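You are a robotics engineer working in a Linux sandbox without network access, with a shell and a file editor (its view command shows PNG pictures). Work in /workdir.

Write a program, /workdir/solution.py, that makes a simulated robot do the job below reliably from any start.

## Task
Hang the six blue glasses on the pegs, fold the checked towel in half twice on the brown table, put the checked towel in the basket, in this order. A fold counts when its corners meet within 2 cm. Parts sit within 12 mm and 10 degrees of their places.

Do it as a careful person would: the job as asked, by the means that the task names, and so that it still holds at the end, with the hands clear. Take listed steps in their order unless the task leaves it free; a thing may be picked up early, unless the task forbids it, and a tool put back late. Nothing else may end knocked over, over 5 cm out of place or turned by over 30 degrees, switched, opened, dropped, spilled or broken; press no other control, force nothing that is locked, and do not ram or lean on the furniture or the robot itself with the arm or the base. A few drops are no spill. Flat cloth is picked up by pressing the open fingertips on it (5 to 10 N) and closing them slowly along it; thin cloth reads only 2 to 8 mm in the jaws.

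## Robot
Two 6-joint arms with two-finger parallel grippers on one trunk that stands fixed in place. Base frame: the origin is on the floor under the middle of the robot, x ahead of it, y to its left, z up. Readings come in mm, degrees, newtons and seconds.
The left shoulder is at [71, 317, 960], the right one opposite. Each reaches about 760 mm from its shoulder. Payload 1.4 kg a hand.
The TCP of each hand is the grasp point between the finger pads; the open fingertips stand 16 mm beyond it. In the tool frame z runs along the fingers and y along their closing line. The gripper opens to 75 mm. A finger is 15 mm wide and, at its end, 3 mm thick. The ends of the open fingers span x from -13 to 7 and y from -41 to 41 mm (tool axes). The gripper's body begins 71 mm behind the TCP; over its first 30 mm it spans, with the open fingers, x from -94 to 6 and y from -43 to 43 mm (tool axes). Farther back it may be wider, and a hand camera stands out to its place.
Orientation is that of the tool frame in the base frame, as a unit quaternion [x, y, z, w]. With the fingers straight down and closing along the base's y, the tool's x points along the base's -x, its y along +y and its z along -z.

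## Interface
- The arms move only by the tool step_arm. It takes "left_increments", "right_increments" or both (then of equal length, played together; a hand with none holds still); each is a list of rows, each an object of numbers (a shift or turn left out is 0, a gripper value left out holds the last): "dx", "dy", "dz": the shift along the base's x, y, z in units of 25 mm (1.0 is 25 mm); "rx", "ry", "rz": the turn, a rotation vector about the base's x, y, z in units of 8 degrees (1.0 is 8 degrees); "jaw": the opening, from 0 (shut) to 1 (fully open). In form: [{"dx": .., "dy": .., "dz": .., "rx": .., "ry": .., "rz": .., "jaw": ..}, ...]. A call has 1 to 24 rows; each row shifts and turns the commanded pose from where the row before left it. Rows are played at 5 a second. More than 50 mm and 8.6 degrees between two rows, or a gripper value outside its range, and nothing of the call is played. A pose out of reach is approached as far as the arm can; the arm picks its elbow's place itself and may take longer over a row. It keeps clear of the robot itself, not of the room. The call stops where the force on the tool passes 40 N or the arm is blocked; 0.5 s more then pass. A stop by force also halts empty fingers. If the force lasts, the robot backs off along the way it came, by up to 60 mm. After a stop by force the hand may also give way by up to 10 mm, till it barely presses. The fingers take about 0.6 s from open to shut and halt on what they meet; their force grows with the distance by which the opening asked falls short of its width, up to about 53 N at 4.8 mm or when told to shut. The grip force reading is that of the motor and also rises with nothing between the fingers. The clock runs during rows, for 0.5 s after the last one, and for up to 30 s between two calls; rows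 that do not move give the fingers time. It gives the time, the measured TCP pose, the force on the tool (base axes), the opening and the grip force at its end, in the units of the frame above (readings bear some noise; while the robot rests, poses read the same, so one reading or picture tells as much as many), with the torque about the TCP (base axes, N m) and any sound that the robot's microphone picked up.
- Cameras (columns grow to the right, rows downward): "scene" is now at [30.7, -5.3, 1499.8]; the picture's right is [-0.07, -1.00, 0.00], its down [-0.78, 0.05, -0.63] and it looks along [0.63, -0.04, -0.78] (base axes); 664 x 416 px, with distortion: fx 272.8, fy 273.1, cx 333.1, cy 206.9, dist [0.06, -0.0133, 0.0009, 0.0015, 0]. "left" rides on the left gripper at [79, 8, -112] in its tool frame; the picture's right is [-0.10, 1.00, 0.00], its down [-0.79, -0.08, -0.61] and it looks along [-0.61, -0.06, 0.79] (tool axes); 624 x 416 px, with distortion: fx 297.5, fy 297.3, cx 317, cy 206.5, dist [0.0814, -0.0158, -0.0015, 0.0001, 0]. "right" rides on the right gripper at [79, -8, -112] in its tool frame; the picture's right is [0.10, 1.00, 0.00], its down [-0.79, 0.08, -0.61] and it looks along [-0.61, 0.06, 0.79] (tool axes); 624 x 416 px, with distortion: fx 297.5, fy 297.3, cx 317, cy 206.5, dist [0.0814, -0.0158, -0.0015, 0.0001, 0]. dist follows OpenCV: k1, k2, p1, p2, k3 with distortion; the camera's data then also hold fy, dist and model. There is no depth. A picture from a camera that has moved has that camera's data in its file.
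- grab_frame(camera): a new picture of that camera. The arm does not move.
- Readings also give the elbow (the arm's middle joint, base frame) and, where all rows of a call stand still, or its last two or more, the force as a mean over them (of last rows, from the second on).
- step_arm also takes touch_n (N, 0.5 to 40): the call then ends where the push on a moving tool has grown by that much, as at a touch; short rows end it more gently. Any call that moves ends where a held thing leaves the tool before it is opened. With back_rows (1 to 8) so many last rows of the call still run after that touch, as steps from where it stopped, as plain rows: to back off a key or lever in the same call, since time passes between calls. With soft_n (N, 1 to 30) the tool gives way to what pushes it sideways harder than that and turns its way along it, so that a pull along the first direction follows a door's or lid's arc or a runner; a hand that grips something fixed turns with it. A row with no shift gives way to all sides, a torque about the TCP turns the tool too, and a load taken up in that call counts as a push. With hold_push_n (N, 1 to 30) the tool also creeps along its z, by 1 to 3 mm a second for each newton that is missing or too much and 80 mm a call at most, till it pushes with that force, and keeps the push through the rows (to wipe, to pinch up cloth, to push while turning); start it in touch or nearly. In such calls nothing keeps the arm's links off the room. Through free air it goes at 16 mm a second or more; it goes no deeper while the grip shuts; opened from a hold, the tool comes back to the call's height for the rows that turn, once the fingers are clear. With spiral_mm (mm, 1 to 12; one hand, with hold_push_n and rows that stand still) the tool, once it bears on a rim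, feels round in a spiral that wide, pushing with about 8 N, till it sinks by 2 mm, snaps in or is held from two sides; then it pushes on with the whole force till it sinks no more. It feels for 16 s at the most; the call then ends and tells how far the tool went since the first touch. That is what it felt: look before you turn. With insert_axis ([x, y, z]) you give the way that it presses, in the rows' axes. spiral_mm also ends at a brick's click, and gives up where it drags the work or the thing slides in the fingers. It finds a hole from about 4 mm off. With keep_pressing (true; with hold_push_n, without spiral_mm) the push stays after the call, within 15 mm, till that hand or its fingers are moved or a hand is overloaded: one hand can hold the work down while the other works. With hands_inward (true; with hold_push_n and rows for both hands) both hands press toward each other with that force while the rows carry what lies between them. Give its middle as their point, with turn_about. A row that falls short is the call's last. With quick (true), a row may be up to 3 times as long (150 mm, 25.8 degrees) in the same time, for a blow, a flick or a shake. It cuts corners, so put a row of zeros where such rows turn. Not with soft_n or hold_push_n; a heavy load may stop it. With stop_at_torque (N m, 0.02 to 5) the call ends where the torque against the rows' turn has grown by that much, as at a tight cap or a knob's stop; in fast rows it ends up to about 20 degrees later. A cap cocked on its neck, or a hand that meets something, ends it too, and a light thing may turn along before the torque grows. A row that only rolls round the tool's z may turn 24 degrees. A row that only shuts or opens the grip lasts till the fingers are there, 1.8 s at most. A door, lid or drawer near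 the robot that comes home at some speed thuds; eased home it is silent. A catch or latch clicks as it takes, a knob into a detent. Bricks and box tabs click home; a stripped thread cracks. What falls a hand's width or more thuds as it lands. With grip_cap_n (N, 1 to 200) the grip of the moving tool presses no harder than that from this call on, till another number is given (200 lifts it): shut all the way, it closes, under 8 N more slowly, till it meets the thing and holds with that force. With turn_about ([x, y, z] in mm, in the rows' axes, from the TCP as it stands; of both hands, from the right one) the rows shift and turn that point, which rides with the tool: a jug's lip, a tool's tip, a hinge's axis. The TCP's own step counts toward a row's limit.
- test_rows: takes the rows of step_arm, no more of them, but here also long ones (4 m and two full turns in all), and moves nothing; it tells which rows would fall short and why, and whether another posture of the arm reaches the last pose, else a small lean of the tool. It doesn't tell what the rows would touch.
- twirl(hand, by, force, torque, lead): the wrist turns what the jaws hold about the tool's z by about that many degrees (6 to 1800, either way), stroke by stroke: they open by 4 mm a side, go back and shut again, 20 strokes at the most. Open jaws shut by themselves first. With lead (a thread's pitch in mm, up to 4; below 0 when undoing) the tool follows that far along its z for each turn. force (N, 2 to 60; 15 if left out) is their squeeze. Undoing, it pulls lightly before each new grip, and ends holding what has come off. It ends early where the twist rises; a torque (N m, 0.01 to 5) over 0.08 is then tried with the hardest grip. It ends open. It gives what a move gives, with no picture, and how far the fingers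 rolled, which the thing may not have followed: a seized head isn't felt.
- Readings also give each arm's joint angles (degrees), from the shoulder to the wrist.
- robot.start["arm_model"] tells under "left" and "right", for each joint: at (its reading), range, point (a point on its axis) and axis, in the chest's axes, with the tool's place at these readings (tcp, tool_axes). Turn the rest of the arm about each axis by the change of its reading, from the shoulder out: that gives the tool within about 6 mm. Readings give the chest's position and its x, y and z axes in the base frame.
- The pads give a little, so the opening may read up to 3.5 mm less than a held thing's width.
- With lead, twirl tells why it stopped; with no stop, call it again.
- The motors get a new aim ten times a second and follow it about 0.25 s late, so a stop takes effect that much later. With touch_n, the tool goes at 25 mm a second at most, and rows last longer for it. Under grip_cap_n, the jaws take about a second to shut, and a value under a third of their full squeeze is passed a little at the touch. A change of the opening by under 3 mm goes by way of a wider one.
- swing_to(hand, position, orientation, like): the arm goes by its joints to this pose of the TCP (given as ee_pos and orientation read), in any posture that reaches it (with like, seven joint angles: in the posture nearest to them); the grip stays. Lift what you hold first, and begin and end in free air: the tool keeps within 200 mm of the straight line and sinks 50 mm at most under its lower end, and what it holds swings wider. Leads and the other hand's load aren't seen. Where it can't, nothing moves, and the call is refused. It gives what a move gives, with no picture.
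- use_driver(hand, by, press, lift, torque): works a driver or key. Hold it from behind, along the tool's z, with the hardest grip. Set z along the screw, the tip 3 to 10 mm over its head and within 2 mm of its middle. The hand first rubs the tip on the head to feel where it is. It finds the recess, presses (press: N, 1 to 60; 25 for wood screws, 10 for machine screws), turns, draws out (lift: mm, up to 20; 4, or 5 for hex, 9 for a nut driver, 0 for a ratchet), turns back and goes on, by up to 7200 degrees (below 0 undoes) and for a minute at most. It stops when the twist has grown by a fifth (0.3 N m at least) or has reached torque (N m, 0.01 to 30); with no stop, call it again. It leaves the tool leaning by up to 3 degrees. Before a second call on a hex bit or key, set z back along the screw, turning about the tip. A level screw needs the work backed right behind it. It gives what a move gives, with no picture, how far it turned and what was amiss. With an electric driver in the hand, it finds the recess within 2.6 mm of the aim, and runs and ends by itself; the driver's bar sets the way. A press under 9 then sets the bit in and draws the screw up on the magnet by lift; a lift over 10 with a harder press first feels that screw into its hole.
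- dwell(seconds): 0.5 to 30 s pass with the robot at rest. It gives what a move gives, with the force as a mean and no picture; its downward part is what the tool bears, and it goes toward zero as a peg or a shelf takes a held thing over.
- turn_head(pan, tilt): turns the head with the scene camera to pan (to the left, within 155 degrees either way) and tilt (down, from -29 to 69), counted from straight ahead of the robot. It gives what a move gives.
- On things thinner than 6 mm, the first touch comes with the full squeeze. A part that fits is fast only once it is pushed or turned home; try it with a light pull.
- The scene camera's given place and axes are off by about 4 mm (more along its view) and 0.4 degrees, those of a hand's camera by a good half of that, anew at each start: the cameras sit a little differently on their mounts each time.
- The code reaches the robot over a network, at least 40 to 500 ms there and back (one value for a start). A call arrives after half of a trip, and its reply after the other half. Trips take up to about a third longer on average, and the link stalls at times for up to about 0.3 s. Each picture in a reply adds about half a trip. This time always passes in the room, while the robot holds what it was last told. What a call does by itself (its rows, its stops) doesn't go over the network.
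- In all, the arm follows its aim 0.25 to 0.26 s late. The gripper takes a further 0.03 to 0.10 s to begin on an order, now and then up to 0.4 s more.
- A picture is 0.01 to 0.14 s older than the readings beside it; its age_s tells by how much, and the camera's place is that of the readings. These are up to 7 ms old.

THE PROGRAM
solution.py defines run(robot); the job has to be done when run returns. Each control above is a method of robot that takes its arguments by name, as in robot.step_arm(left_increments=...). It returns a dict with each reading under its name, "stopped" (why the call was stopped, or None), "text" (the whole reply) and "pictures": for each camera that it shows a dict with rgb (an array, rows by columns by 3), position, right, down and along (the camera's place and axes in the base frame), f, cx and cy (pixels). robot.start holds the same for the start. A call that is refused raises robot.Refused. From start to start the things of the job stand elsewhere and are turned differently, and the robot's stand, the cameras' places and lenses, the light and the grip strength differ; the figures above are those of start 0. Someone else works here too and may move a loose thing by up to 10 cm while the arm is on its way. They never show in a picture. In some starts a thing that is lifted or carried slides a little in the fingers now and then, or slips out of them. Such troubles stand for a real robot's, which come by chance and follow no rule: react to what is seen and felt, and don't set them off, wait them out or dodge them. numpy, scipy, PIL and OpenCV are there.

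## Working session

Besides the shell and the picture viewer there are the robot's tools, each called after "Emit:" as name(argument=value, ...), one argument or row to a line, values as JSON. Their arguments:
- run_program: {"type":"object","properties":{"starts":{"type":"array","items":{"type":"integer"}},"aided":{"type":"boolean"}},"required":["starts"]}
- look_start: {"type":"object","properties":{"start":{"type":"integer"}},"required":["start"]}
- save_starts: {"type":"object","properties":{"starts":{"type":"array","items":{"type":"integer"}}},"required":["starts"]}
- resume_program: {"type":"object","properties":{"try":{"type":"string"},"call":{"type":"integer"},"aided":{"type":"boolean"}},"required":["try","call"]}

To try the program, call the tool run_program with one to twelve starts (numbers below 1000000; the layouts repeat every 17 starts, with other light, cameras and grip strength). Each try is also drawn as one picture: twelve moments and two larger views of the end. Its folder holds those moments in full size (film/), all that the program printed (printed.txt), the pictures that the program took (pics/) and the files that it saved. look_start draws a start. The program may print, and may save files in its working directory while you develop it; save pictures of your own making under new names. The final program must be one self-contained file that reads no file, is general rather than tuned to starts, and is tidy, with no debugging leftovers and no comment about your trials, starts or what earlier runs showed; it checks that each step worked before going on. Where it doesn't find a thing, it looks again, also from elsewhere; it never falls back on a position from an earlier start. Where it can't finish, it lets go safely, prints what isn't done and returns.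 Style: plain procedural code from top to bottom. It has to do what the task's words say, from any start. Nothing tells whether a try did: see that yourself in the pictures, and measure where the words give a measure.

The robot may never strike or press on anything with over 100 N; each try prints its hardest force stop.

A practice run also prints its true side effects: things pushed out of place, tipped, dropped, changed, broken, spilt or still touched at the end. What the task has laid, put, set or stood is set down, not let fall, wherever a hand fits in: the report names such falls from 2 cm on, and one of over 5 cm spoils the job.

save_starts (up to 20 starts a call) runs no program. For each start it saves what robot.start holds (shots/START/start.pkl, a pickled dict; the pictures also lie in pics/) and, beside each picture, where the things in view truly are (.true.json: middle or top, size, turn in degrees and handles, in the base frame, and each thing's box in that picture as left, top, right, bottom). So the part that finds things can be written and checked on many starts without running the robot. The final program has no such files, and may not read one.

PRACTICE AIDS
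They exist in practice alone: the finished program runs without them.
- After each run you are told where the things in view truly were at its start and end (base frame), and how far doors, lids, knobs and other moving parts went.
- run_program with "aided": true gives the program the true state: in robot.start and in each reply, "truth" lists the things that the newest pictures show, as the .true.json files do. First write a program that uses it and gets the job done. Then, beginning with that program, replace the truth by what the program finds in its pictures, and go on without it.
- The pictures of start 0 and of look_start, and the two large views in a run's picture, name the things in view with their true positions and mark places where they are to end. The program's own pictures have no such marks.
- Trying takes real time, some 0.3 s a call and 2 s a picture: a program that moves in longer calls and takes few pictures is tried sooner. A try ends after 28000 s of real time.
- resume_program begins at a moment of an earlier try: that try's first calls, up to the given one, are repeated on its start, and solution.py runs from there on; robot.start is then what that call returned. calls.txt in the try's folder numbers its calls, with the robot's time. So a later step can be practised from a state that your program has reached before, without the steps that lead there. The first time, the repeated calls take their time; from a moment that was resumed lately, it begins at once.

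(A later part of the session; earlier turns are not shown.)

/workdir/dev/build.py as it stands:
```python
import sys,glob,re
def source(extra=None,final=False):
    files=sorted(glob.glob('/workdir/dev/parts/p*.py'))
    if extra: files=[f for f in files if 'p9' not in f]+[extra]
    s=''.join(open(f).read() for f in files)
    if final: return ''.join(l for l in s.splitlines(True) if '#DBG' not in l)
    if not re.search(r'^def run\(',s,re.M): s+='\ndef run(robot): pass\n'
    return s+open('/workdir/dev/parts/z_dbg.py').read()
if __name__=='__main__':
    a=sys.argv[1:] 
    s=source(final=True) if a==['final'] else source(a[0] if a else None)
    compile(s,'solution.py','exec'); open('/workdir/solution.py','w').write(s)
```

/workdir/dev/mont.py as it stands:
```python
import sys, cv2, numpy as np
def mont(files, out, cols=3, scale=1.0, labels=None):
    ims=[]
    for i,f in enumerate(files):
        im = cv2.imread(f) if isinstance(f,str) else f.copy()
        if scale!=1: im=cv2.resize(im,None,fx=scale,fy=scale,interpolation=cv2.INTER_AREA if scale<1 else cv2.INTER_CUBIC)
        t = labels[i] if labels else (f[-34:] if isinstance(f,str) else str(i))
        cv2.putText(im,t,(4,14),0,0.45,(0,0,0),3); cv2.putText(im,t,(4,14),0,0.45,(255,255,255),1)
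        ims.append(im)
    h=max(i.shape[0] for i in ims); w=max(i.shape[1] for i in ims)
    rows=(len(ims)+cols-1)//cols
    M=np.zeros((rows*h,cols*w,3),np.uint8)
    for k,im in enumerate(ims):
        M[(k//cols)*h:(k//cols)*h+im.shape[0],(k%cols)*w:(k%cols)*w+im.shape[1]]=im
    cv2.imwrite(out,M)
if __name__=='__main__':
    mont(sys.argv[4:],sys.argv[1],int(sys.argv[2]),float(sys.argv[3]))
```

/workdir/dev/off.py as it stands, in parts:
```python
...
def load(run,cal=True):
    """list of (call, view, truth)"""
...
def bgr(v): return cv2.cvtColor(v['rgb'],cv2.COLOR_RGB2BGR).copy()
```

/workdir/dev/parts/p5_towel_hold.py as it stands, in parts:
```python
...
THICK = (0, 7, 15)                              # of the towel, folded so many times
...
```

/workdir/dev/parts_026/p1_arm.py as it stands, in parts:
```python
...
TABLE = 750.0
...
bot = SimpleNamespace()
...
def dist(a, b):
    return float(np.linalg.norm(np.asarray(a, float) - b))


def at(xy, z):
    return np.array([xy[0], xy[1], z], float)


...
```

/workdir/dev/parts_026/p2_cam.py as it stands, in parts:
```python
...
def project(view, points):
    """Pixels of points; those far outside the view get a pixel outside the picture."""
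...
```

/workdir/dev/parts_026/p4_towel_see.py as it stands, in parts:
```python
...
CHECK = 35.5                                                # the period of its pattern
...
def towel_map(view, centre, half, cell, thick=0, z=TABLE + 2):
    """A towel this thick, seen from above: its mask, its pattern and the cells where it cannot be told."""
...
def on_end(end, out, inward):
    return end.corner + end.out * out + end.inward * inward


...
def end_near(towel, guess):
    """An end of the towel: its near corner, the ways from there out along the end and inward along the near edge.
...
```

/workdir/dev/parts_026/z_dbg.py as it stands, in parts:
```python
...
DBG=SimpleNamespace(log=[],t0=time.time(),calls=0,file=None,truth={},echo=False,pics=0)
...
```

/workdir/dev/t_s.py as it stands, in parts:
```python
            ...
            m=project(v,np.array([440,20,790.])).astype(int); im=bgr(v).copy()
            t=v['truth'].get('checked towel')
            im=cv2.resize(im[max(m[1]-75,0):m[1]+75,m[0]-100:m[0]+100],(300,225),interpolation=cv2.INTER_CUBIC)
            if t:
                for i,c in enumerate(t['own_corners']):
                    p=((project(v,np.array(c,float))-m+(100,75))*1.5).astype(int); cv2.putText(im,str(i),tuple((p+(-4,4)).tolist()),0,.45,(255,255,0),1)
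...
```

```bash
cd /workdir/dev; cat e18lib.py; cat mk.sh; cat t_d4.py
```

```text
import os, shutil
def quick_strip(robot, top_ply):
    global TOP_PLY
    dbg_restore(robot,'026_start162',227); bot.folds=bot.set_back=0; bot.dice=np.random.default_rng(0); bot.edge=191.; TOP_PLY=top_ply
    ends,bot.site,bot.tray,bot.basket=pickle.load(open('/workdir/dev/flat162.pkl','rb'))
    look('scene'); fold_lengthwise(ends)
    rough={h:SimpleNamespace(corner=on_site(42,SIDES[h]*188),out=bot.site.out,inward=-SIDES[h]*bot.site.left) for h in HANDS}
    ends=look_at_ends(rough)
    for h,e in ends.items(): dbg('strip',h,'stripes',wrap(e.margins-bot.margins[h],CHECK),'breadth',edge_level(e.line,140,40,110))
    dbg_sub('strip',ends['right'])
    return ends

def scoop2(hand, end, inset, opening, roll, press=9., outside=9.):
    point = on_end(end, inset, opening / 2 - outside)
    R = poses_at({hand: point}, {hand: end.inward}, opening, 30)[hand][1]
    inward = unit(R[:2, 1]) * np.sign(R[:2, 1] @ end.inward)
    pose = finger_pose(point, TABLE, turn(np.cross(at(inward, 0), UP) * roll) @ R)
    come_over({hand: pose}, opening)
    pinch({hand: pose}, {hand: inward * (opening / 2 + 6)}, press)
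    dbg_sub("scooped", end); look(hand)
    return R, opening - outside

def iron(hand, end, inset, R, press=6., start=62):
    pose = finger_pose(on_end(end, inset, start), TABLE + 8, R)
    go(hand, raised(pose, 45), jaw=0, step=25)
    go(hand, raised(pose, 14), pose, step=8)
    follow({hand: [pose] * 3}, push={hand: -UP * press})
    slide({hand: -end.inward * 36}, press, 72, rows=9)
    move_through(lifted(aims([hand]), 40), step=14)
    dbg_sub(f"ironed {inset}", end)

def fold_p(ends, inset=45, opening=60., roll=3, height=14, short=8, bow=0, sweep=55, top=125, lanes=(25, 105)):
    park(["right"])
    source, target = ends["left"], ends["right"]
    R, flap = scoop2("left", source, inset, opening, roll)
    start = on_end(source, inset, flap)
    gap = np.linalg.norm(rim(bot.basket, BASKET, 0)[:, :2] - on_end(target, inset, 0), axis=1).min()
    pull = np.clip(max(95 - gap, -130 - target.corner[1]), 15, 130)
    while pull > 15 and finger_room(carried("left", start - source.inward * pull, 50, R), 0) < 12:
        pull -= 10
    start = start - source.inward * pull
    go("left", carried("left", start, 45, R), step=12, rest=1)
    check_hold(["left"])
    target.corner = target.corner + target.inward * (pull + 5)
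    target = look_at_ends({"right": target})["right"]
    park(["right"])
    R = turn([0, 0, heading(target.out) - heading(source.out)]) @ R
    goal = on_end(target, inset, flap + short)
    dbg_sub("pulled", target)
    go("left", *[carried("left", start + (goal - start) * share + target.out * bow * b, h, R)
                 for share, h, b in ((0.22, 0.6 * top, 0), (0.5, top, 0.5), (0.85, 0.62 * top, 1))], carried("left", goal, height + 14, R), step=15, rest=2)
    settle(["left"], within=3, tries=1)
    go("left", carried("left", goal, height, R), step=6, rest=1)
    dbg_sub("down", target); look("left")
    set_jaws({"left": 16}, rows=3)
    slide({"left": -target.inward * 15}, 0, 46, rows=4)
    dbg_sub("opened", target)
    slide({"left": -target.inward * sweep}, 0)
    dbg_sub("swept", target)
    move_through(lifted(aims(["left"]), 45), step=18)
    dbg_sub("FOLD2", target); look("left")
    for lane in lanes: iron("left", target, lane, R)
    bot.folds = 2
    park(["left"])
    return look_at_ends({"right": target})["right"]

def basket_open(end, inset=45, opening=60., roll=5, height=80):
    R, flap = scoop2("right", end, inset, opening, roll)
    start, tail = on_end(end, inset, flap), LONG / 2 - flap
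    way, out = toward(bot.basket[2] - 90), toward(bot.basket[2])
    R = turn([0, 0, heading(out) - heading(end.out)]) @ R
    wall = bot.basket[:2] - way * 126
    wall = wall + out * np.clip((start - wall) @ out, -55, 10)
    goal = wall + way * (tail + 36)
    frame = SimpleNamespace(corner=goal + way * flap - out * inset, out=out, inward=-way)
    go("right", carried("right", start - end.inward * 30, height, R), *[carried("right", wall + way * along, h, R) for along, h in ((0, height), (90, height - 8), (tail + 45, 50))], step=14, rest=1)
    dbg_sub("over", frame); look("right")
    pose = carried("right", goal, FLOOR + 8, R)
    go("right", raised(pose, 12), pose, step=8)
    follow({"right": [pose] * 2}, push={"right": -UP * 4})
    slide({"right": way * 24}, 4, 52, rows=7)
    dbg_sub("opened", frame)
    move_through(lifted(aims(["right"]), 30), lifted(aims(["right"]), 100), step=18)
    dbg_sub("BASKET", frame); look("right")
    park(); look("scene")

def wide_pinch(hand, point, closing, frame, opening=75., press=9., rows=16):
    poses = poses_at({hand: point}, {hand: closing}, opening, 30)
    dbg('wide', hand, point, 'tilt', np.degrees(np.arccos(min(1, -poses[hand][1][2, 2]))))
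    come_over(poses, opening)
    bear_down(poses, press)
    slide({hand: np.zeros(2)}, press, opening=0, rows=rows)
    dbg_sub('closed', frame)
    follow({hand: [raised(bot.arm[hand].aim, by) for by in (0, 0, 3, 8, 16, 24, 24)]})
    dbg('PINCH', width(hand)); dbg_sub('pinched', frame); look(hand)
    return poses[hand][1]

def fold_c(ends, inset=68, hand='left', **how):
    park([OTHER[hand]])
    out = unit(sum(e.out for e in ends.values())); left = np.array([-out[1], out[0]])
    hem = sum(e.corner for e in ends.values()) / 2
    frame = SimpleNamespace(corner=hem, out=out, inward=left)
    dbg_sub('before', frame)
    point = hem + out * inset
    R = wide_pinch(hand, point, left, frame, **how)
    def pose(aside, height): return carried(hand, point + left * aside, height, R)
    go(hand, pose(0, 90), step=16, rest=1)
    dbg_sub('half', frame); look('scene')
    go(hand, pose(0, 185), pose(125, 175), step=16, rest=3)
    dbg_sub('hangs', frame); look('scene')
    go(hand, pose(15, 92), pose(-80, 34), pose(-100, 14), step=14, rest=2)
    dbg_sub('down', frame)
    set_jaws({hand: 40}, rows=4)
    withdraw([hand])
    dbg_sub('FOLD2', frame); look(hand)
    bot.folds = 2
    park(); look('scene')
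    return SimpleNamespace(corner=hem - left * 125, out=out, inward=left)

def basket_c(end, inward=50, inset=68, height=75, **how):
    start = on_end(end, inset, inward)
    R = wide_pinch('right', start, end.inward, end, **how)
    way, out = toward(bot.basket[2] - 90), toward(bot.basket[2])
    wall = bot.basket[:2] - way * 126
    go("right", carried("right", start - end.inward * 10, height, R), *[carried("right", wall + way * along, h, R) for along, h in ((0, height + 10), (90, height), (190, 50), (185, 20))], step=14, rest=1)
    dbg_sub('down', end)
    set_jaws({'right': 50}, rows=4); withdraw(['right'])
    dbg_sub('BASKET', end); look('right'); park(); look('scene')

def ply_gap(hand, end, expected):
    top = top_corner(hand, end, expected)
    low = np.array([0, edge_level(end.line[:, ::-1], 0, max(top[0] - 9, 3), top[0] - 4) if top[0] > 11 else 0])
    t = true_plies(); A = np.c_[end.out, end.inward]
    dbg('GAP', hand, 'top', top, 'low', low, 'true top', (t[0][hand] - end.corner) @ A, 'low', (t[1][hand] - end.corner) @ A, 'diff', top - low, 'true', (t[0][hand] - t[1][hand]) @ A)
    return top, low

def true_up2(ends, gain=1.4, tries=3):
    expected = {h: np.array([max(2 * (edge_level(e.line, HALF_WIDTH + LEAD / 2, 40, 110) - HALF_WIDTH), 11), 4]) for h, e in ends.items()}
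    for k in range(tries + 1):
        plies = {h: ply_gap(h, e, expected[h]) for h, e in ends.items()}
        off = [h for h, (top, low) in plies.items() if dist(top, low) > 7]
        if not off or k == tries: return ends
        rub({h: on_end(ends[h], *plies[h][0] + (20, 22)) for h in off},
            {h: gain * (on_end(ends[h], *plies[h][1]) - on_end(ends[h], *plies[h][0])) for h in off})
        ends = dict(ends, **look_at_ends({h: ends[h] for h in off}))
        expected = {h: np.array([9, 3]) for h in ends}

def fold_q(ends, inset=45, opening=44., roll=2, height=15, short=4, near=10, sweep=50, top=125, room=50):
    park(["right"])
    source, target = ends["left"], ends["right"]
    R, flap = scoop2("left", source, inset, opening, roll)
    start = on_end(source, inset, flap)
    gap = np.linalg.norm(rim(bot.basket, BASKET, 0)[:, :2] - on_end(target, inset, 0), axis=1).min()
    pull = np.clip(max(room - gap, -150 - target.corner[1]), 20, 130)
    start = start - source.inward * pull
    dbg('pull', pull, 'gap', gap)
    go("left", carried("left", start, 24, R), step=12, rest=2)
    tip, axes = where("left"); held = (tip + axes @ FINGER_MIDDLE)[:2]; length = (target.corner - source.corner) @ source.inward; before = target.corner
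    check_hold(["left"])
    target.corner = target.corner + target.inward * pull
    target = look_at_ends({"right": target})["right"]
    dbg_sub("pulled", target)
    dbg('TAUT length', length, 'd', (held - target.corner) @ target.inward, 'moved', (target.corner - before) @ target.inward, 'held out', (held - target.corner) @ target.out)
    park(["right"])
    R = turn([0, 0, heading(target.out) - heading(source.out)]) @ R
    goal = on_end(target, inset - near, flap + short)
    go("left", *[carried("left", start + (goal - start) * share, h, R)
                 for share, h in ((0.22, 0.6 * top), (0.5, top), (0.85, 0.62 * top))], carried("left", goal, height + 14, R), step=15, rest=2)
    settle(["left"], within=3, tries=1)
    go("left", carried("left", goal, height, R), step=6, rest=1)
    dbg_sub("down", target); look("left")
    set_jaws({"left": 22}, rows=3)
    dbg_sub("opened", target)
    slide({"left": -target.inward * sweep}, 0)
    dbg_sub("swept", target)
    move_through(lifted(aims(["left"]), 45), step=18)
    dbg_sub("FOLD2", target)
    bot.folds = 2
    park(["left"])
    return pad_look(target)

def pad_look(end):
    new = look_at_ends({"right": end})["right"]
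    dbg('PADLOOK moved', (new.corner - end.corner) @ np.c_[end.out, end.inward], 'margins', new.margins, 'ear', new.ear)
    dbg_sub('pad', new)
    return new

def rel(end):
    c = true_corners(); order = list(bot.top_ply) + [i for i in range(4) if i not in bot.top_ply]
    return (c[order, :2] - end.corner) @ np.c_[end.out, end.inward]

def v_push(end, to, opening=24., press=1.5):
    way = unit(end.out + end.inward)
    point = on_end(end, *to) + way * (opening / 2 - 7)
    start = point - way * (max(to) * 1.4 + 16)
    R = poses_at({'right': start}, {'right': np.array([way[1], -way[0]])}, opening, 30)['right'][1]
    pose = {'right': finger_pose(start, TABLE, R)}
    come_over(pose, opening); bear_down(pose, press)
    dbg_sub('v down', end)
    drag({'right': point - start}, press)
    dbg_sub('v pushed', end); look('right')
    slide({'right': -way * 10}, 0, 40, rows=3)
    move_through(lifted(aims(pose), 45), step=18)
    dbg_sub('v left', end)

def pin_push(end, axis, level, along=15, opening=75., outside=10, press=4., roll=4):
    way, side = (end.inward, end.out) if axis else (end.out, end.inward)
    point = end.corner + side * along + way * (opening / 2 - outside)
    R = poses_at({'right': point}, {'right': way}, opening, 30)['right'][1]
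    inward = unit(R[:2, 1]) * np.sign(R[:2, 1] @ way)
    pose = {'right': finger_pose(point, TABLE, turn(np.cross(at(inward, 0), UP) * roll) @ R)}
    come_over(pose, opening); bear_down(pose, press)
    dbg_sub('p down', end)
    by = outside + level
    slide({'right': inward * by / 2}, press, opening - by, rows=6)
    dbg_sub(f'p pushed {axis} {level:.0f}', end); look('right')
    move_through(lifted(aims(pose), 45), step=10)
    dbg_sub('p left', end)

def pinch_move(end, top, shift, opening=34., press=6.):
    point = on_end(end, *(top + (22, 22))) + unit(shift) * -6
    across = np.array([shift[1], -shift[0]])
    poses = poses_at({'right': point}, {'right': shift}, opening, 45)
    come_over(poses, opening); bear_down(poses, press)
    slide({'right': np.zeros(2)}, press, opening=0)
    dbg_sub('m closed', end)
    p, R = bot.arm['right'].aim
    go('right', (p + UP * 16, R), (p + UP * 16 + at(shift, 0), R), (p + UP * 8 + at(shift, 0), R), step=6)
    dbg('w', width('right')); dbg_sub('m moved', end); look('right')
    slide({'right': np.zeros(2)}, 3, opening + 6, rows=6)
    dbg_sub('m opened', end)
    move_through(lifted(aims(poses), 45), step=14)
    dbg_sub('m left', end)

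def guarded(f, *a, **k):
    try: return f(*a, **k)
    except Miss as m:
        dbg('MISS', f.__name__, m); park()

def top_of(end):
    """truth: the corner of the outer carried ply, and the mean of the others"""
    r = rel(end); k = 2 + int(bot.left_low)
    return r[k], np.delete(r, k, 0).mean(0)

def note_left_low():
    c = true_corners(); low = [i for i in range(4) if i not in bot.top_ply]
    bot.left_low = c[low[1], 1] > c[low[0], 1]

def pinch_move(end, top, shift, opening=34., press=6., depth=(22, 22), lift=16, closing=None, iron=3):
    point = on_end(end, *(top + depth))
    shift = end.out * shift[0] + end.inward * shift[1]
    dbg('PM', top, 'shift', shift @ np.c_[end.out, end.inward], opening, press, depth)
    poses = poses_at({'right': point}, {'right': end.inward if closing is None else closing}, opening, 45)
    come_over(poses, opening); bear_down(poses, press)
    slide({'right': np.zeros(2)}, press, opening=0)
    dbg_sub('m closed', end)
    p, R = bot.arm['right'].aim
    go('right', (p + UP * (lift + 8), R), (p + UP * (lift + 8) + at(shift, 0), R), (p + UP * 12 + at(shift, 0), R), step=6, rest=1)
    dbg('w', width('right'), 'lag', lag('right')); dbg_sub('m moved', end); look('right')
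    if iron:
        go('right', (p + UP * 5 + at(shift, 0), R), step=4)
        slide({'right': np.zeros(2)}, iron, opening + 4, rows=6)
    else:
        set_jaws({'right': opening}, rows=4)
    dbg_sub('m opened', end)
    move_through(lifted(aims(poses), 45), step=14)
    dbg_sub('m left', end)

def pm2(ends, tops, shifts, opening=34., press=6., depth=(22, 24), lift=16, closing='inward', iron=3):
    points = {h: on_end(ends[h], *(top + depth)) for h, top in tops.items()}
    dbg('PM2', tops, shifts, opening, press, depth, closing, iron)
    shifts = {h: ends[h].out * s[0] + ends[h].inward * s[1] for h, s in shifts.items()}
    poses = poses_at(points, {h: getattr(ends[h], closing) for h in tops}, opening, 45)
    come_over(poses, opening); bear_down(poses, press)
    still = {h: np.zeros(2) for h in tops}
    def show(label):
        t = true_plies(); dbg('   ', label, {h: np.r_[(t[0][h] - ends[h].corner) @ np.c_[ends[h].out, ends[h].inward], (t[1][h] - ends[h].corner) @ np.c_[ends[h].out, ends[h].inward]].round() for h in tops})
    slide(still, press, opening=0); show('closed')
    down = aims(tops); moved = {h: (p + at(shifts[h], 0), R) for h, (p, R) in down.items()}
    move_through(lifted(down, lift), lifted(moved, lift), lifted(moved, 6), step=6, rest=1); show('moved')
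    dbg('w', [width(h) for h in tops], [lag(h) for h in tops])
    slide(still, iron, opening + 4, rows=6); show('opened')
    move_through(lifted(aims(poses), 45), step=14); show('left')

def true_up3(ends, tries=1, **how):
    expected = {h: np.array([max(2 * (edge_level(e.line, HALF_WIDTH + LEAD / 2, 40, 110) - HALF_WIDTH), 11), 4]) for h, e in ends.items()}
    for k in range(tries + 1):
        plies = {h: ply_gap(h, e, expected[h]) for h, e in ends.items()}
        off = [h for h, (top, low) in plies.items() if dist(top, low) > 11]
        if not off or k == tries: return ends
        pm2(ends, {h: plies[h][0] for h in off}, {h: (plies[h][1] - plies[h][0]) * (1, 0.6) for h in off}, **how)
        ends = dict(ends, **look_at_ends({h: ends[h] for h in off}))
        expected = {h: np.array([9, 3]) for h in ends}

def fence(ends, plies, opening=54., press=8., more=3, inside=0):
    points, ways, by = {}, {}, {}
    for h, (top, low) in plies.items():
        u = unit(top - low); lean = u[0] ** 2 - u[1] ** 2
        ways[h] = ends[h].out * u[0] + ends[h].inward * u[1]; by[h] = min(dist(top, low) + more, opening - 16)
        points[h] = on_end(ends[h], *(low + inside + 20 * np.maximum([-lean, lean], 0))) + ways[h] * opening / 2
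    dbg('FENCE', plies, by, opening, press, inside)
    poses = poses_at(points, ways, opening, 30)
    come_over(poses, opening); bear_down(poses, press)
    def show(label):
        if bot.folds == 2: return dbg_sub(label, ends['right'])
        t = true_plies(); dbg('   ', label, {h: np.r_[(t[0][h] - ends[h].corner) @ np.c_[ends[h].out, ends[h].inward], (t[1][h] - ends[h].corner) @ np.c_[ends[h].out, ends[h].inward]].round() for h in plies})
    show('down'); before = {h: where(h)[0] for h in plies}
    shares = np.r_[np.arange(1, 8) / 7, 1]
    follow({h: [(p - at(ways[h], 0) * by[h] / 2 * s, R @ turn([0, 0, 0.1 * (k % 2)])) for k, s in enumerate(shares)] for h, (p, R) in aims(plies).items()},
           push={h: -UP * press for h in plies}, jaws={h: opening - by[h] * shares for h in plies})
    show('drawn'); dbg('    hand moved', {h: round((before[h] - where(h)[0])[:2] @ ways[h], 1) for h in plies}, [width(h) for h in plies])
    for h in plies: look(h)
    move_through(lifted(aims(poses), 45), step=12); show('left')

def true_up4(ends, tries=1, **how):
    expected = {h: np.array([max(2 * (edge_level(e.line, HALF_WIDTH + LEAD / 2, 40, 110) - HALF_WIDTH), 11), 4]) for h, e in ends.items()}
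    for k in range(tries + 1):
        plies = {h: ply_gap(h, e, expected[h]) for h, e in ends.items()}
        off = [h for h, (top, low) in plies.items() if dist(top, low) > 12]
        if not off or k == tries: return ends
        fence(ends, {h: (plies[h][1] + (plies[h][0] - plies[h][1]) * (1, 0.6), plies[h][1]) for h in off}, **how)
        ends = dict(ends, **look_at_ends({h: ends[h] for h in off}))
        expected = {h: np.array([9, 3]) for h in ends}

def pad_fence(end, axis=None, **how):
    r = rel(end); top = top_of(end)[0]; low = r.min(0)
    if axis is not None: low = np.where(np.arange(2) == axis, low, top); top = np.maximum(top, low + 8 * (np.arange(2) == axis))
    if dist(top, low) > 6: fence({'right': end}, {'right': (top, low)}, **how)
    return pad_look(end)

def soft(f, end, *a, **k):
    return guarded(f, end, *a, **k) or end

def fold_d(ends, angle=45., opening=40., outside=7., roll=2, press=9., height=13, flap=24, bow=40, sweep=34, top=150, room=60, along=0, spread_to=18):
    park(["right"])
    source, target = ends["left"], ends["right"]
    c, s = toward(angle)
    way = c * source.inward + s * source.out
    point = on_end(source, along, 0) + way * (opening / 2 - outside)
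    R = poses_at({"left": point}, {"left": way}, opening, 30)["left"][1]
    R = turn([0, 0, wrap(heading(way) - heading(R[:, 1]), 180)]) @ R
    pose = finger_pose(point, TABLE, turn(np.cross(at(way, 0), UP) * roll) @ R)
    dbg('az', heading(R[:, 1]) - 90); dbg_sub('before', source)
    come_over({"left": pose}, opening)
    pinch({"left": pose}, {"left": way * (opening / 2 + 4)}, press)
    def tips_at(end):
        tip, axes = where("left"); return np.r_[((tip + axes @ FINGER_MIDDLE)[:2] - end.corner) @ np.c_[end.out, end.inward], tip[2] - TABLE].round()
    dbg_sub("scooped", source); dbg('tips', tips_at(source)); look("left")
    start = point + way * opening / 2
    gap = np.linalg.norm(rim(bot.basket, BASKET, 0)[:, :2] - on_end(target, 20, 0), axis=1).min()
    pull = np.clip(max(room - gap, -150 - target.corner[1]), 0, 130)
    start = start - source.inward * pull
    go("left", carried("left", start, 30, R), step=12, rest=1)
    check_hold(["left"])
    target.corner = target.corner + target.inward * pull * 0.8
    target = look_at_ends({"right": target})["right"]
    dbg_sub("pulled", target)
    park(["right"])
    back = c * target.inward + s * target.out
    spin = wrap(heading(-back) - heading(way))
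    goal = on_end(target, along, 0) + back * flap
    def stage(share, h, b): return carried("left", start + (goal - start) * share + target.out * bow * b, h, turn([0, 0, spin * min(1, share * 1.1)]) @ R)
    go("left", stage(0.2, 0.62 * top, 0), stage(0.5, top, 0.6), step=15)
    look("scene")
    go("left", stage(0.82, 0.6 * top, 1), stage(0.96, height + 22, 0.35), stage(1, height + 12, 0), step=14, rest=2)
    settle(["left"], within=3, tries=1)
    go("left", stage(1, height, 0), step=6, rest=1)
    dbg_sub("down", target); dbg('tips', tips_at(target)); look("left")
    set_jaws({"left": spread_to}, rows=3)
    dbg_sub("opened", target)
    if sweep: slide({"left": -back * sweep}, 0)
    dbg_sub("swept", target)
    move_through(lifted(aims(["left"]), 45), step=18)
    dbg_sub("FOLD2", target)
    bot.folds = 2
    park(["left"])
    return pad_look(target)
(cat e18lib.py; echo; echo "def run(robot):"; echo "$1" | sed 's/^/    /') > e18.py; python3 build.py e18.py
# dry run with a synthetic towel
import sys
LS=[int(x) for x in sys.argv[2:]]; WHAT=sys.argv[1]
import build
exec(open('simbot.py').read().replace('from off import *','exec(open("off.py").read())'))
dbg_call=lambda t:None
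Kin.swing_to=lambda s,**kw:(print('SWING'),bot.now)[1]
RECT={}
def rect(out,left0,left1,depth,top=(0,0)): RECT.update(o=on_site(out,left0),w=left1-left0,d=depth,top=np.array(top))
def fake_map(view,centre,half,cell,thick=0,z=0):
    grid=plan_grid(centre,half,cell); ab=(grid-RECT['o'])@np.c_[bot.site.out,bot.site.left]
    mask=(ab[...,0]>0)&(ab[...,0]<RECT['d'])&(ab[...,1]>0)&(ab[...,1]<RECT['w'])
    return SimpleNamespace(grid=grid,cell=cell,mask=mask,unknown=np.zeros_like(mask),dye=np.cos(2*np.pi*(ab-RECT['top'])/CHECK).sum(2))
real=dict(globals())
def walk():
    global towel_map,lay_out,hanging_length,pinch_middle
    t=see_towel(); lens=iter(LENS)
    def lo(length,span,axes):
        global towel_map
        real['lay_out'](length,span,axes); towel_map=fake_map
        far=(bot.arm['left'].aim[0][:2]-bot.site.hem)@bot.site.out
        w=min(span/2+17,160); m=(sum(a[0][:2] for a in aims(HANDS).values())/2-bot.site.hem)@bot.site.left; rect(0,m-w,m+w,far+25)
    lay_out=lo; hanging_length=lambda s,a:next(lens); pinch_middle=lambda t,p,c:p.at
    spread(t,0)
def folds():
    global towel_map,look_at_ends
    towel_map=fake_map; see=real['see_towel']; rect(0,-188,188,275)
    e=flatten_corners(framed_ends(LONG+5,SHORT+15,30,0.8))
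    rub({h:x.corner+unit(x.out+x.inward)*18 for h,x in e.items()},{h:unit(x.out+x.inward)*30 for h,x in e.items()},{h:-unit(x.out+x.inward)*42 for h,x in e.items()})
    fold_lengthwise(e); rect(35,-188,188,145,(18,0))
    global rub_
    def r2(*a): real['rub'](*a); rect(35,-188,188,136)
    globals()['rub']=r2
    e=true_up(framed_ends(LONG+5,HALF_WIDTH+15,40,0.4))
    def la(ends):
        if len(ends)==1 and bot.folds==1: l=(ends['right'].corner-bot.site.hem)@bot.site.left; rect(35,l,l+340,136); RECT['l']=l
        return real['look_at_ends'](ends)
    look_at_ends=la
    fold_across(e); l=RECT['l']
    for how in ('open','spine'):
        DBG.force['basket']=how; rect(35,l,l+195,145); put_in_basket(check_pad()); park()
seen=set(); LAY=pickle.load(open('lay.pkl','rb'))
for d in sorted(glob.glob('/workdir/runs/01[0-4]_start*'),reverse=True):
    run=os.path.basename(d); L=int(run[9:])%17
    if L in seen or not os.path.exists(d+'/mark_glasses.pkl') or (LS and L not in LS): continue
    seen.add(L); globals().update({k:real[k] for k in('towel_map','lay_out','hanging_length','pinch_middle','rub','look_at_ends','look')})
    c=pickle.load(open(d+'/mark_glasses.pkl','rb'))[0]; print('== layout',L,run)
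    dbg=lambda *a:print('  ',*[np.round(x,1) if isinstance(x,float) else x for x in a]) if a[0] in('SHORT','NEAR','pull','scoop','PUSH TRAY','held moves','NOROOM','OFFSETS','lift: span','NEXT','chosen','TRY') else None
    V=[v for v in load(run) if v['call']>=c]; sc=[v for v in V if v['name']=='scene'][0]
    dbg_restore(Kin({}),run,c); DBG.truth={}; DBG.memo={}; look=lambda c:dict(sc,name='scene'); t=time.time()
    bot.folds=bot.set_back=0; bot.dice=np.random.default_rng(L); bot.tray=LAY[L]['tray']; LENS=[250,350,250,300,250]
    try: park(); make_room(); globals()[WHAT]()
    except Miss as m:
        import traceback; print('MISS',m,[f.name for f in traceback.extract_tb(m.__traceback__)])
    print('cpu %.1f robot %.0f'%(time.time()-t,bot.robot.t))
```

```bash
cd /workdir/runs; ls -d 02[7-9]* 03* | tr '\n' ' '; echo; for d in 02[7-9]* 03*; do grep -h -A1 'PADLOOK' $d/log.txt | grep -v '^--' | paste - - | cut -c1-200 | sed "s/^/$d /"; done; python3 - <<'E'
import pickle
from types import SimpleNamespace
e=pickle.load(open('/workdir/dev/flat162.pkl','rb'))[0]
for h,x in e.items(): print(h,x.margins,x.corner,x.ear)
E
grep -h 'PAD margins' 026*/log.txt
```

```text
027_start162 028_start162 029_start162 030_start162 031_start162 032_start162 033_start162 034_start162 
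030_start162 PADLOOK moved [-15.2   5.5] margins [74.2 53.8] ear 13.49	SUB pad [[22, 0, 11], [12, 3, 1], [1, 21, 5], [0, 15, 3]] spread 30 top 768.0
033_start162 PADLOOK moved [-11.   -2.8] margins [65.7 52.2] ear 18.49	SUB pad [[16, 16, 5], [30, -4, 14], [16, 4, 1], [4, 16, 10]] spread 33 top 776.0
033_start162 PADLOOK moved [-3.9 -5.8] margins [70.5 46. ] ear 12.17	SUB pad [[21, 22, 8], [35, 1, 5], [20, 13, 1], [-3, 14, 5]] spread 40 top 772.0
033_start162 PADLOOK moved [-2.4  0.2] margins [67.9 48.9] ear 14.97	SUB pad [[23, 22, 6], [36, 0, 8], [21, 10, 1], [-4, 16, 4]] spread 44 top 772.0
033_start162 PADLOOK moved [-2.4 -3.3] margins [71.1 44.7] ear 10.65	SUB pad [[25, 23, 7], [38, 1, 4], [24, 14, 1], [-4, 13, 1]] spread 44 top 771.0
034_start162 PADLOOK moved [ 16.1 -16.5] margins [49.6 58.9] ear 16.24	SUB pad [[-1, 47, 9], [5, 16, 9], [24, 5, 1], [2, 268, 1]] spread 265 top 782.0
left [59.66628319 72.88015302] [328.02158422 247.68076241] 0.7913409574808381
right [59.79169615 41.29349437] [ 316.917511  -117.5890899] 6.199145489262751
PAD margins [-10.4  -5.2] ear 0.78
PAD margins [ 1.  -7.6] ear 4.55
PAD margins [-11.2 -16.3] ear 4.02
PAD margins [-15.4  -2.4] ear 0.67
PAD margins [-10.5  -3.3] ear 2.53
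PAD margins [-17.1   2.4] ear 7.14
```

```bash
cd /workdir/dev; sed -n 150,322p parts/p3*; cat off.py | head -60; cat simbot.py
```

```text
def best_axes(foot, tilt, opening, posts):
    """The roomiest way to hold a glass at foot with this tilt: its merit and the tool's axes."""
    ways = []
    for yaw in (0, -10, 10, -20, 20, -32, 32, -45, 45, -60, 60):
        R = tool(bearing("left", foot) + yaw, tilt)
        ways.append((min(hand_gap(glass_pose(foot, R), opening, posts), 16) - abs(yaw) / 12, R))
    for merit, R in sorted(ways, key=lambda way: -way[0]):
        if all(reaches("left", glass_pose(at(foot, z), R)) for z in (CARRY, foot[2])):
            return merit, R
    return -100.0, None


def plan_carry(loose, taken):
    """Which glass goes on which peg next, and the tool's axes at either end."""
    places, plans = pegs(bot.stand), []
    outer = np.sign(bearing("left", bot.stand))
    peg = max(set(range(6)) - set(taken), key=lambda i: 4 * places[i][0] + outer * places[i][1])

    def posts(glass):
        return ([(*foot[:2], 25, foot[2] + 95) for foot in loose + list(places[taken]) if foot is not glass]
                + [(*places[i][:2], 17, PLATE + 69) for i in range(6) if i != peg])

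    tilts = [tilt for tilt in range(5, 66, 5) if best_axes(places[peg], tilt, JAW_AT_STAND, [])[1] is not None]
    for tilt, glass in itertools.product(tilts[:5], loose):
        room, pick = best_axes(glass, tilt, JAW_AT_TRAY, posts(glass))
        more_room, put = best_axes(places[peg], tilt, JAW_AT_STAND, posts(glass))
        if pick is not None and put is not None:
            merit = min(room, more_room) + (room + more_room) / 4 - abs(tilt - 10) / 5 - glass[0] / 30 + outer * glass[1] / 60
            plans.append((merit, glass, peg, pick, put))
            if merit >= max(plan[0] for plan in plans): best = (room, more_room, tilt, peg, glass)  #DBG
    if not plans:
        raise Trouble("a glass or its peg is out of reach")
    dbg("plan", *best)  #DBG
    return max(plans, key=lambda plan: plan[0])[1:]


def measure_stand():
    """The stand's place as the left hand's own camera sees it."""
    seen, found = bot.stands[-1], []
    azimuth = bearing("left", seen)
    for back, height, tilt in ((135, 905, 28), (75, 895, 38)):
        go("left", leaned("left", at(seen[:2] - back * toward(azimuth), height), tool(azimuth, tilt)),
           jaw=FULL_JAW, step=44, rest=2)
        view = look("left")
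        x, share = fit(view, evidence(view)[1], lambda x: [points + UP * x[3] for points in stand_solids(x)],
                       np.r_[seen, 0], (8, 8, 1.5, 3))
        dbg("stand", x - np.r_[seen, 0], share)  #DBG
        found += [x[:3]] if share > 0.3 else []
    if not found:
        raise Miss("the stand is not where it was")
    return np.mean(found, axis=0)


def glass_slide():
    """How far the held glass has slid down; the fingers close along its taper as it does."""
    if width("left") < 40:
        raise Miss("the glass slipped out of the fingers")
    slid = max(bot.grip - width("left"), 0) / TAPER
    bot.held, bot.grip = bot.held - UP @ where("left")[1] * slid, width("left")
    return slid


def pick_glass(glass, R, others):
    """Look at the glass from close by, grip it and lift it. Gives the place it stood at."""
    outward = at(toward(heading(R[:, 1]) - 90), 0)
    go("left", leaned("left", at(glass, 915) - 25 * outward, tool(heading(outward), 12)),
       jaw=JAW_AT_TRAY, step=44, rest=2)
    view = look("left")
    blue = evidence(view)[0]
    others = [fit_glass(view, blue, foot, [glass] + others[:i] + others[i + 1:], 5)[0]
              if dist(foot, glass) < 140 else foot for i, foot in enumerate(others)]
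    foot, share = fit_glass(view, blue, glass, others)
    dbg("glass", glass, foot - glass, share)  #DBG
    if share < 0.6 or dist(foot, glass) > 18:
        raise Miss("the glass is not where it was")
    pose = glass_pose(foot, R)
    go("left", raised(pose, 70), raised(pose, 45), step=25)
    go("left", pose, step=14, rest=2)
    if lag("left")[2] > 10:
        raise Miss("the fingers met something beside the glass")
    settle(["left"], within=7, tries=1)
    set_jaws({"left": 0}, rows=5)
    if not 43 < width("left") < 58:
        raise Miss("the glass is not in the fingers")
    tip, axes = where("left")
    bot.held, bot.grip = (foot - tip) @ axes, width("left")
    go("left", raised(pose, 25), step=10)
    go("left", raised(pose, CARRY - foot[2] + 4), step=25)
    return foot


def see_held_glass(view, blue, R, others):
    """Where the held glass's foot is, in the tool frame; the glass stood upright at the axes R."""
    tip, axes = where("left")
    seen_through = [(0.98 * radius, height) for radius, height in GLASS]

    def placed(x):
        upright, pitch, across = axes @ R.T, turn(axes[:, 1] * x[3]), axes[:, 1]
        shift = np.cross(across, upright[:, 2]) * x[0] + across * x[1] + upright[:, 2] * x[2]
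        return tip + axes @ HOLD + pitch @ axes @ (bot.held - HOLD) + shift, pitch @ upright

    layer = np.where(paint(view, [solid(foot, GLASS) for foot in others]) > 0, np.minimum(blue, 0), blue)
    x, share = fit(view, layer, lambda x: [solid(placed(x)[0], seen_through, placed(x)[1])],
                   np.zeros(4), (4, 2, 5, 4))
    dbg("held", x, share)  #DBG
    return (placed(x)[0] - tip) @ axes


def lower_glass(place, R):
    """Set the held glass down at a place and leave it. Tells whether it got all the way down."""
    def pose(height):
        return at(place, height) - R @ bot.held, R

    go("left", pose(CARRY), pose(PLATE + 86), step=18, rest=2)
    settle(["left"], within=6, tries=1)
    for height in (PLATE + 45, place[2] - 3):
        go("left", pose(height), step=12, rest=2)
        if lag("left")[2] > 14:
            go("left", pose(CARRY), step=18)
            return False
    set_jaws({"left": JAW_AT_STAND}, rows=4)
    go("left", pose(place[2] + 30), step=12)
    go("left", pose(place[2] + 85), step=25)
    return True


def put_glass(peg, R, others):
    """Check the grip and the stand from close by, and let the held glass down over a peg."""
    outward, place = at(toward(heading(R[:, 1]) - 90), 0), pegs(bot.stand)[peg]
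    ahead = at(place, CARRY + 4) - 50 * outward - R @ bot.held, R
    go("left", *[leaned("left", *raised(pose, 24)) for pose in (bot.arm["left"].aim, ahead)], ahead, step=28, rest=2)
    glass_slide()
    view = look("left")
    blue, red = evidence(view)
    bot.held = see_held_glass(view, blue, R, others)
    under = red[paint(view, stand_solids(bot.stand)) > 0]
    dbg("stand agrees", under.sum() / (np.abs(under).sum() + 1500))  #DBG
    return under.sum() > -0.25 * (np.abs(under).sum() + 1500) and lower_glass(place, R)


def hang_one_glass():
    """Hang the next glass. Tells whether all of them hang already."""
    park(["left"])
    loose, taken = glass_scene(look("scene"))
    if len(taken) == 6:
        return True
    if not loose:
        raise Miss("a glass is missing")
    if bot.stand is None:
        bot.stand = measure_stand()
    if bot.tray is None:
        bot.tray = np.r_[np.mean(loose, axis=0)[:2], 0]
    glass, peg, pick, put = plan_carry(loose, taken)
    others = [foot for foot in loose if foot is not glass] + list(pegs(bot.stand)[taken])
    foot = pick_glass(glass, pick, others)
    if glass_slide() > 14 or not put_glass(peg, put, others):
        dbg("PUT BACK")  #DBG
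        bot.stand = None
        lower_glass(foot, pick)
    return False


def hang_glasses():
    bot.stands, bot.tray = [], None
    for _ in range(16):
        try:
            if hang_one_glass():
                return
        except Miss as miss:
            dbg("MISS", miss)  #DBG
            set_jaws({"left": JAW_AT_TRAY})
    raise Trouble("not all glasses hang on their pegs")
"""offline: load the current code and the logs"""
import build,sys,pickle,glob,os
from mont import mont
exec(compile(build.source(),'sol','exec'))
DBG.echo=True
class Fake:
    def __init__(s,start): s.start=start
    def grab_frame(s,camera): return dict(pictures={camera:s.pic})
def fake_look(now,cam,pic):
    bot.now=now; bot.robot.pic=pic; return look(cam)
def load(run,cal=True):
    """list of (call, view, truth)"""
    L=pickle.load(open(f'/workdir/runs/{run}/log.pkl','rb'))
    st=L[0]['r']
    if 'arm_model' not in st: st=pickle.load(open('/workdir/shots/3/start.pkl','rb'))
    connect(Fake(st)); now=st; out=[]
    for e in L:
        if 'clock' in e['r']: now=e['r']
        if e['name']=='grab_frame':
            if e['cal']:
                for h in HANDS: bot.arm[h].errors,bot.arm[h].side=e['cal'][h][:2]
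                bot.head_error=e['head']
            for cam,p in e['r']['pictures'].items():
                v=fake_look(now,cam,dict(p,rgb=cv2.imdecode(p['rgb'],1))); v['call']=e['call']; v['truth']={t['name']:t for t in e['r'].get('truth') or []}; v['all']=e['r'].get('truth') or []; v['now']=now
                out.append(v)
    return out
def bgr(v): return cv2.cvtColor(v['rgb'],cv2.COLOR_RGB2BGR).copy()
"""a kinematic stand-in for the robot: catches exceptions and unreachable poses offline"""
from off import *
import off
class Kin:
    Refused=RuntimeError
    def __init__(s,pics): s.pics=pics; s.w={h:75. for h in HANDS}; s.t=0; s.grip=3.
    def step_arm(s,**kw):
        r=dict(bot.now,stopped=None,text='')
        for h in HANDS:
            rows=kw.get(h+'_increments')
            if rows is None: continue
            for row in rows:
                assert np.linalg.norm([row[k] for k in('dx','dy','dz')])*25<=50 and np.linalg.norm([row[k] for k in('rx','ry','rz')])*8<=8.6,row
                if 'jaw' in row: assert 0<=row['jaw']<=1; s.w[h]=max(row['jaw']*75,s.grip)
            a=bot.arm[h]; q=np.zeros(7); q[a.used]=a.sent+DROOP-FRICTION*a.side; r[h+'_joint angles']=q; r[h+'_width']=s.w[h]; n=len(rows)
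        s.t+=0.2*n+0.5; r['clock']=round(s.t,1)
        c=clearance({h:bot.arm[h].aim for h in HANDS})
        if c<5: print('CLEARANCE',c,[bot.arm[h].aim[0] for h in HANDS])
        return r
    def grab_frame(s,camera): return dict(pictures={camera:s.pics[camera]})
```

```bash
cd /workdir/dev; cat > t_pad.py <<'E'
from off import *
DBG.echo=False
ims=[]
for d in sorted(glob.glob('/workdir/runs/02[0-9]_start*')+glob.glob('/workdir/runs/03*_start*')):
    run=os.path.basename(d)
    txt=open(d+'/log.txt').read() if os.path.exists(d+'/log.txt') else ''
    if 'PAD' not in txt and 'FOLD2' not in txt: continue
    src=run if os.path.exists(d+'/mark_glasses.pkl') else '026_start162'
    try: V=load(run)
    except Exception as e: print(run,'load',e); continue
    arms=bot.arm
    keep=pickle.load(open(f'/workdir/runs/{src}/mark_glasses.pkl','rb'))[1]
    bot.stands,bot.tray=keep['stands'],keep['tray']; bot.edge=190.
    for v in V:
        t=v['truth'].get('checked towel')
        if not t or v['name']=='scene': continue
        c=np.array(t['own_corners']); sp=max(dist(a[:2],b[:2]) for a,b in itertools.combinations(c,2))
        if sp>60 or v['place'][2]<1020 or t['top_z']>790: continue
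        bot.arm[v['name']].errors=bot.arm[v['name']].errors
        g=SimpleNamespace(corner=c[:,:2].min(0),out=np.array([1.,0]),inward=np.array([0,1.]))
        tm=towel_map(v,g.corner,220,1.0,THICK[2])
        try: e=end_near(tm,g)
        except Miss as m: print(run,v['call'],m); continue
        r=np.c_[(c[:,:2]-e.corner)@np.c_[e.out,e.inward],c[:,2]-750].round().astype(int)
        print(run,v['call'],'margins',e.margins%CHECK,'ear %.0f'%e.ear,r.tolist(),'spread %.0f'%sp)
        px=project(v,at(on_end(e,45,45),TABLE+8)).astype(int); im=bgr(v)
        im=cv2.getRectSubPix(im,(150,150),tuple(map(float,px))); im=cv2.resize(im,None,fx=2.6,fy=2.6,interpolation=cv2.INTER_CUBIC)
        for k,p in enumerate(c): cv2.circle(im,((project(v,p)-px+74.5)*2.6).astype(int).tolist(),4,(0,255,0),1)
        cv2.putText(im,f"{run[:3]}/{run[9:]}:{v['call']} {sp:.0f}",(4,14),0,0.5,(255,255,0)); ims.append(im)
print(len(ims)); ims=ims[:20]
while len(ims)%5: ims.append(ims[0]*0)
cv2.imwrite('m1.png',np.vstack([np.hstack(ims[i:i+5]) for i in range(0,len(ims),5)]))
E
python3 t_pad.py
```

```text
025_start141 434 margins [ 2.1 11.9] ear 2 [[7, -2, 15], [12, 10, 1], [9, 3, 2], [3, 2, 4]] spread 13
025_start141 464 margins [ 3.2 11.6] ear 2 [[6, -2, 7], [9, 35, 1], [15, 20, 4], [5, 4, 1]] spread 37
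025_start141 494 margins [5.6 8.3] ear 6 [[11, -1, 1], [17, 46, 1], [23, 29, 5], [13, 8, 1]] spread 48
026_start156 349 margins [28.3 21.4] ear 5 [[1, 15, 3], [29, 24, 24], [12, 23, 16], [6, 3, 1]] spread 31
026_start157 356 margins [ 6.6 34.6] ear 7 [[14, 2, 1], [34, 38, 6], [38, 1, 9], [26, 16, 11]] spread 39
026_start161 308 margins [26.1 14.7] ear 3 [[33, 9, 7], [16, 18, 13], [11, 2, 1], [21, 32, 7]] spread 32
030_start162 309 margins [ 3.4 18.3] ear 13 [[12, 3, 1], [0, 20, 5], [-1, 14, 3], [22, 0, 11]] spread 30
033_start162 287 margins [30.9 18.1] ear 18 [[14, 5, 1], [2, 17, 10], [28, -4, 14], [14, 17, 5]] spread 33
033_start162 297 margins [35.  10.7] ear 12 [[20, 13, 1], [-3, 14, 5], [35, 1, 5], [21, 22, 8]] spread 40
033_start162 306 margins [32.7 13.2] ear 15 [[21, 10, 1], [-4, 16, 4], [36, 0, 8], [23, 21, 6]] spread 44
033_start162 315 margins [0.3 9.2] ear 11 [[24, 14, 1], [-4, 12, 1], [38, 0, 4], [25, 23, 7]] spread 44
11
```

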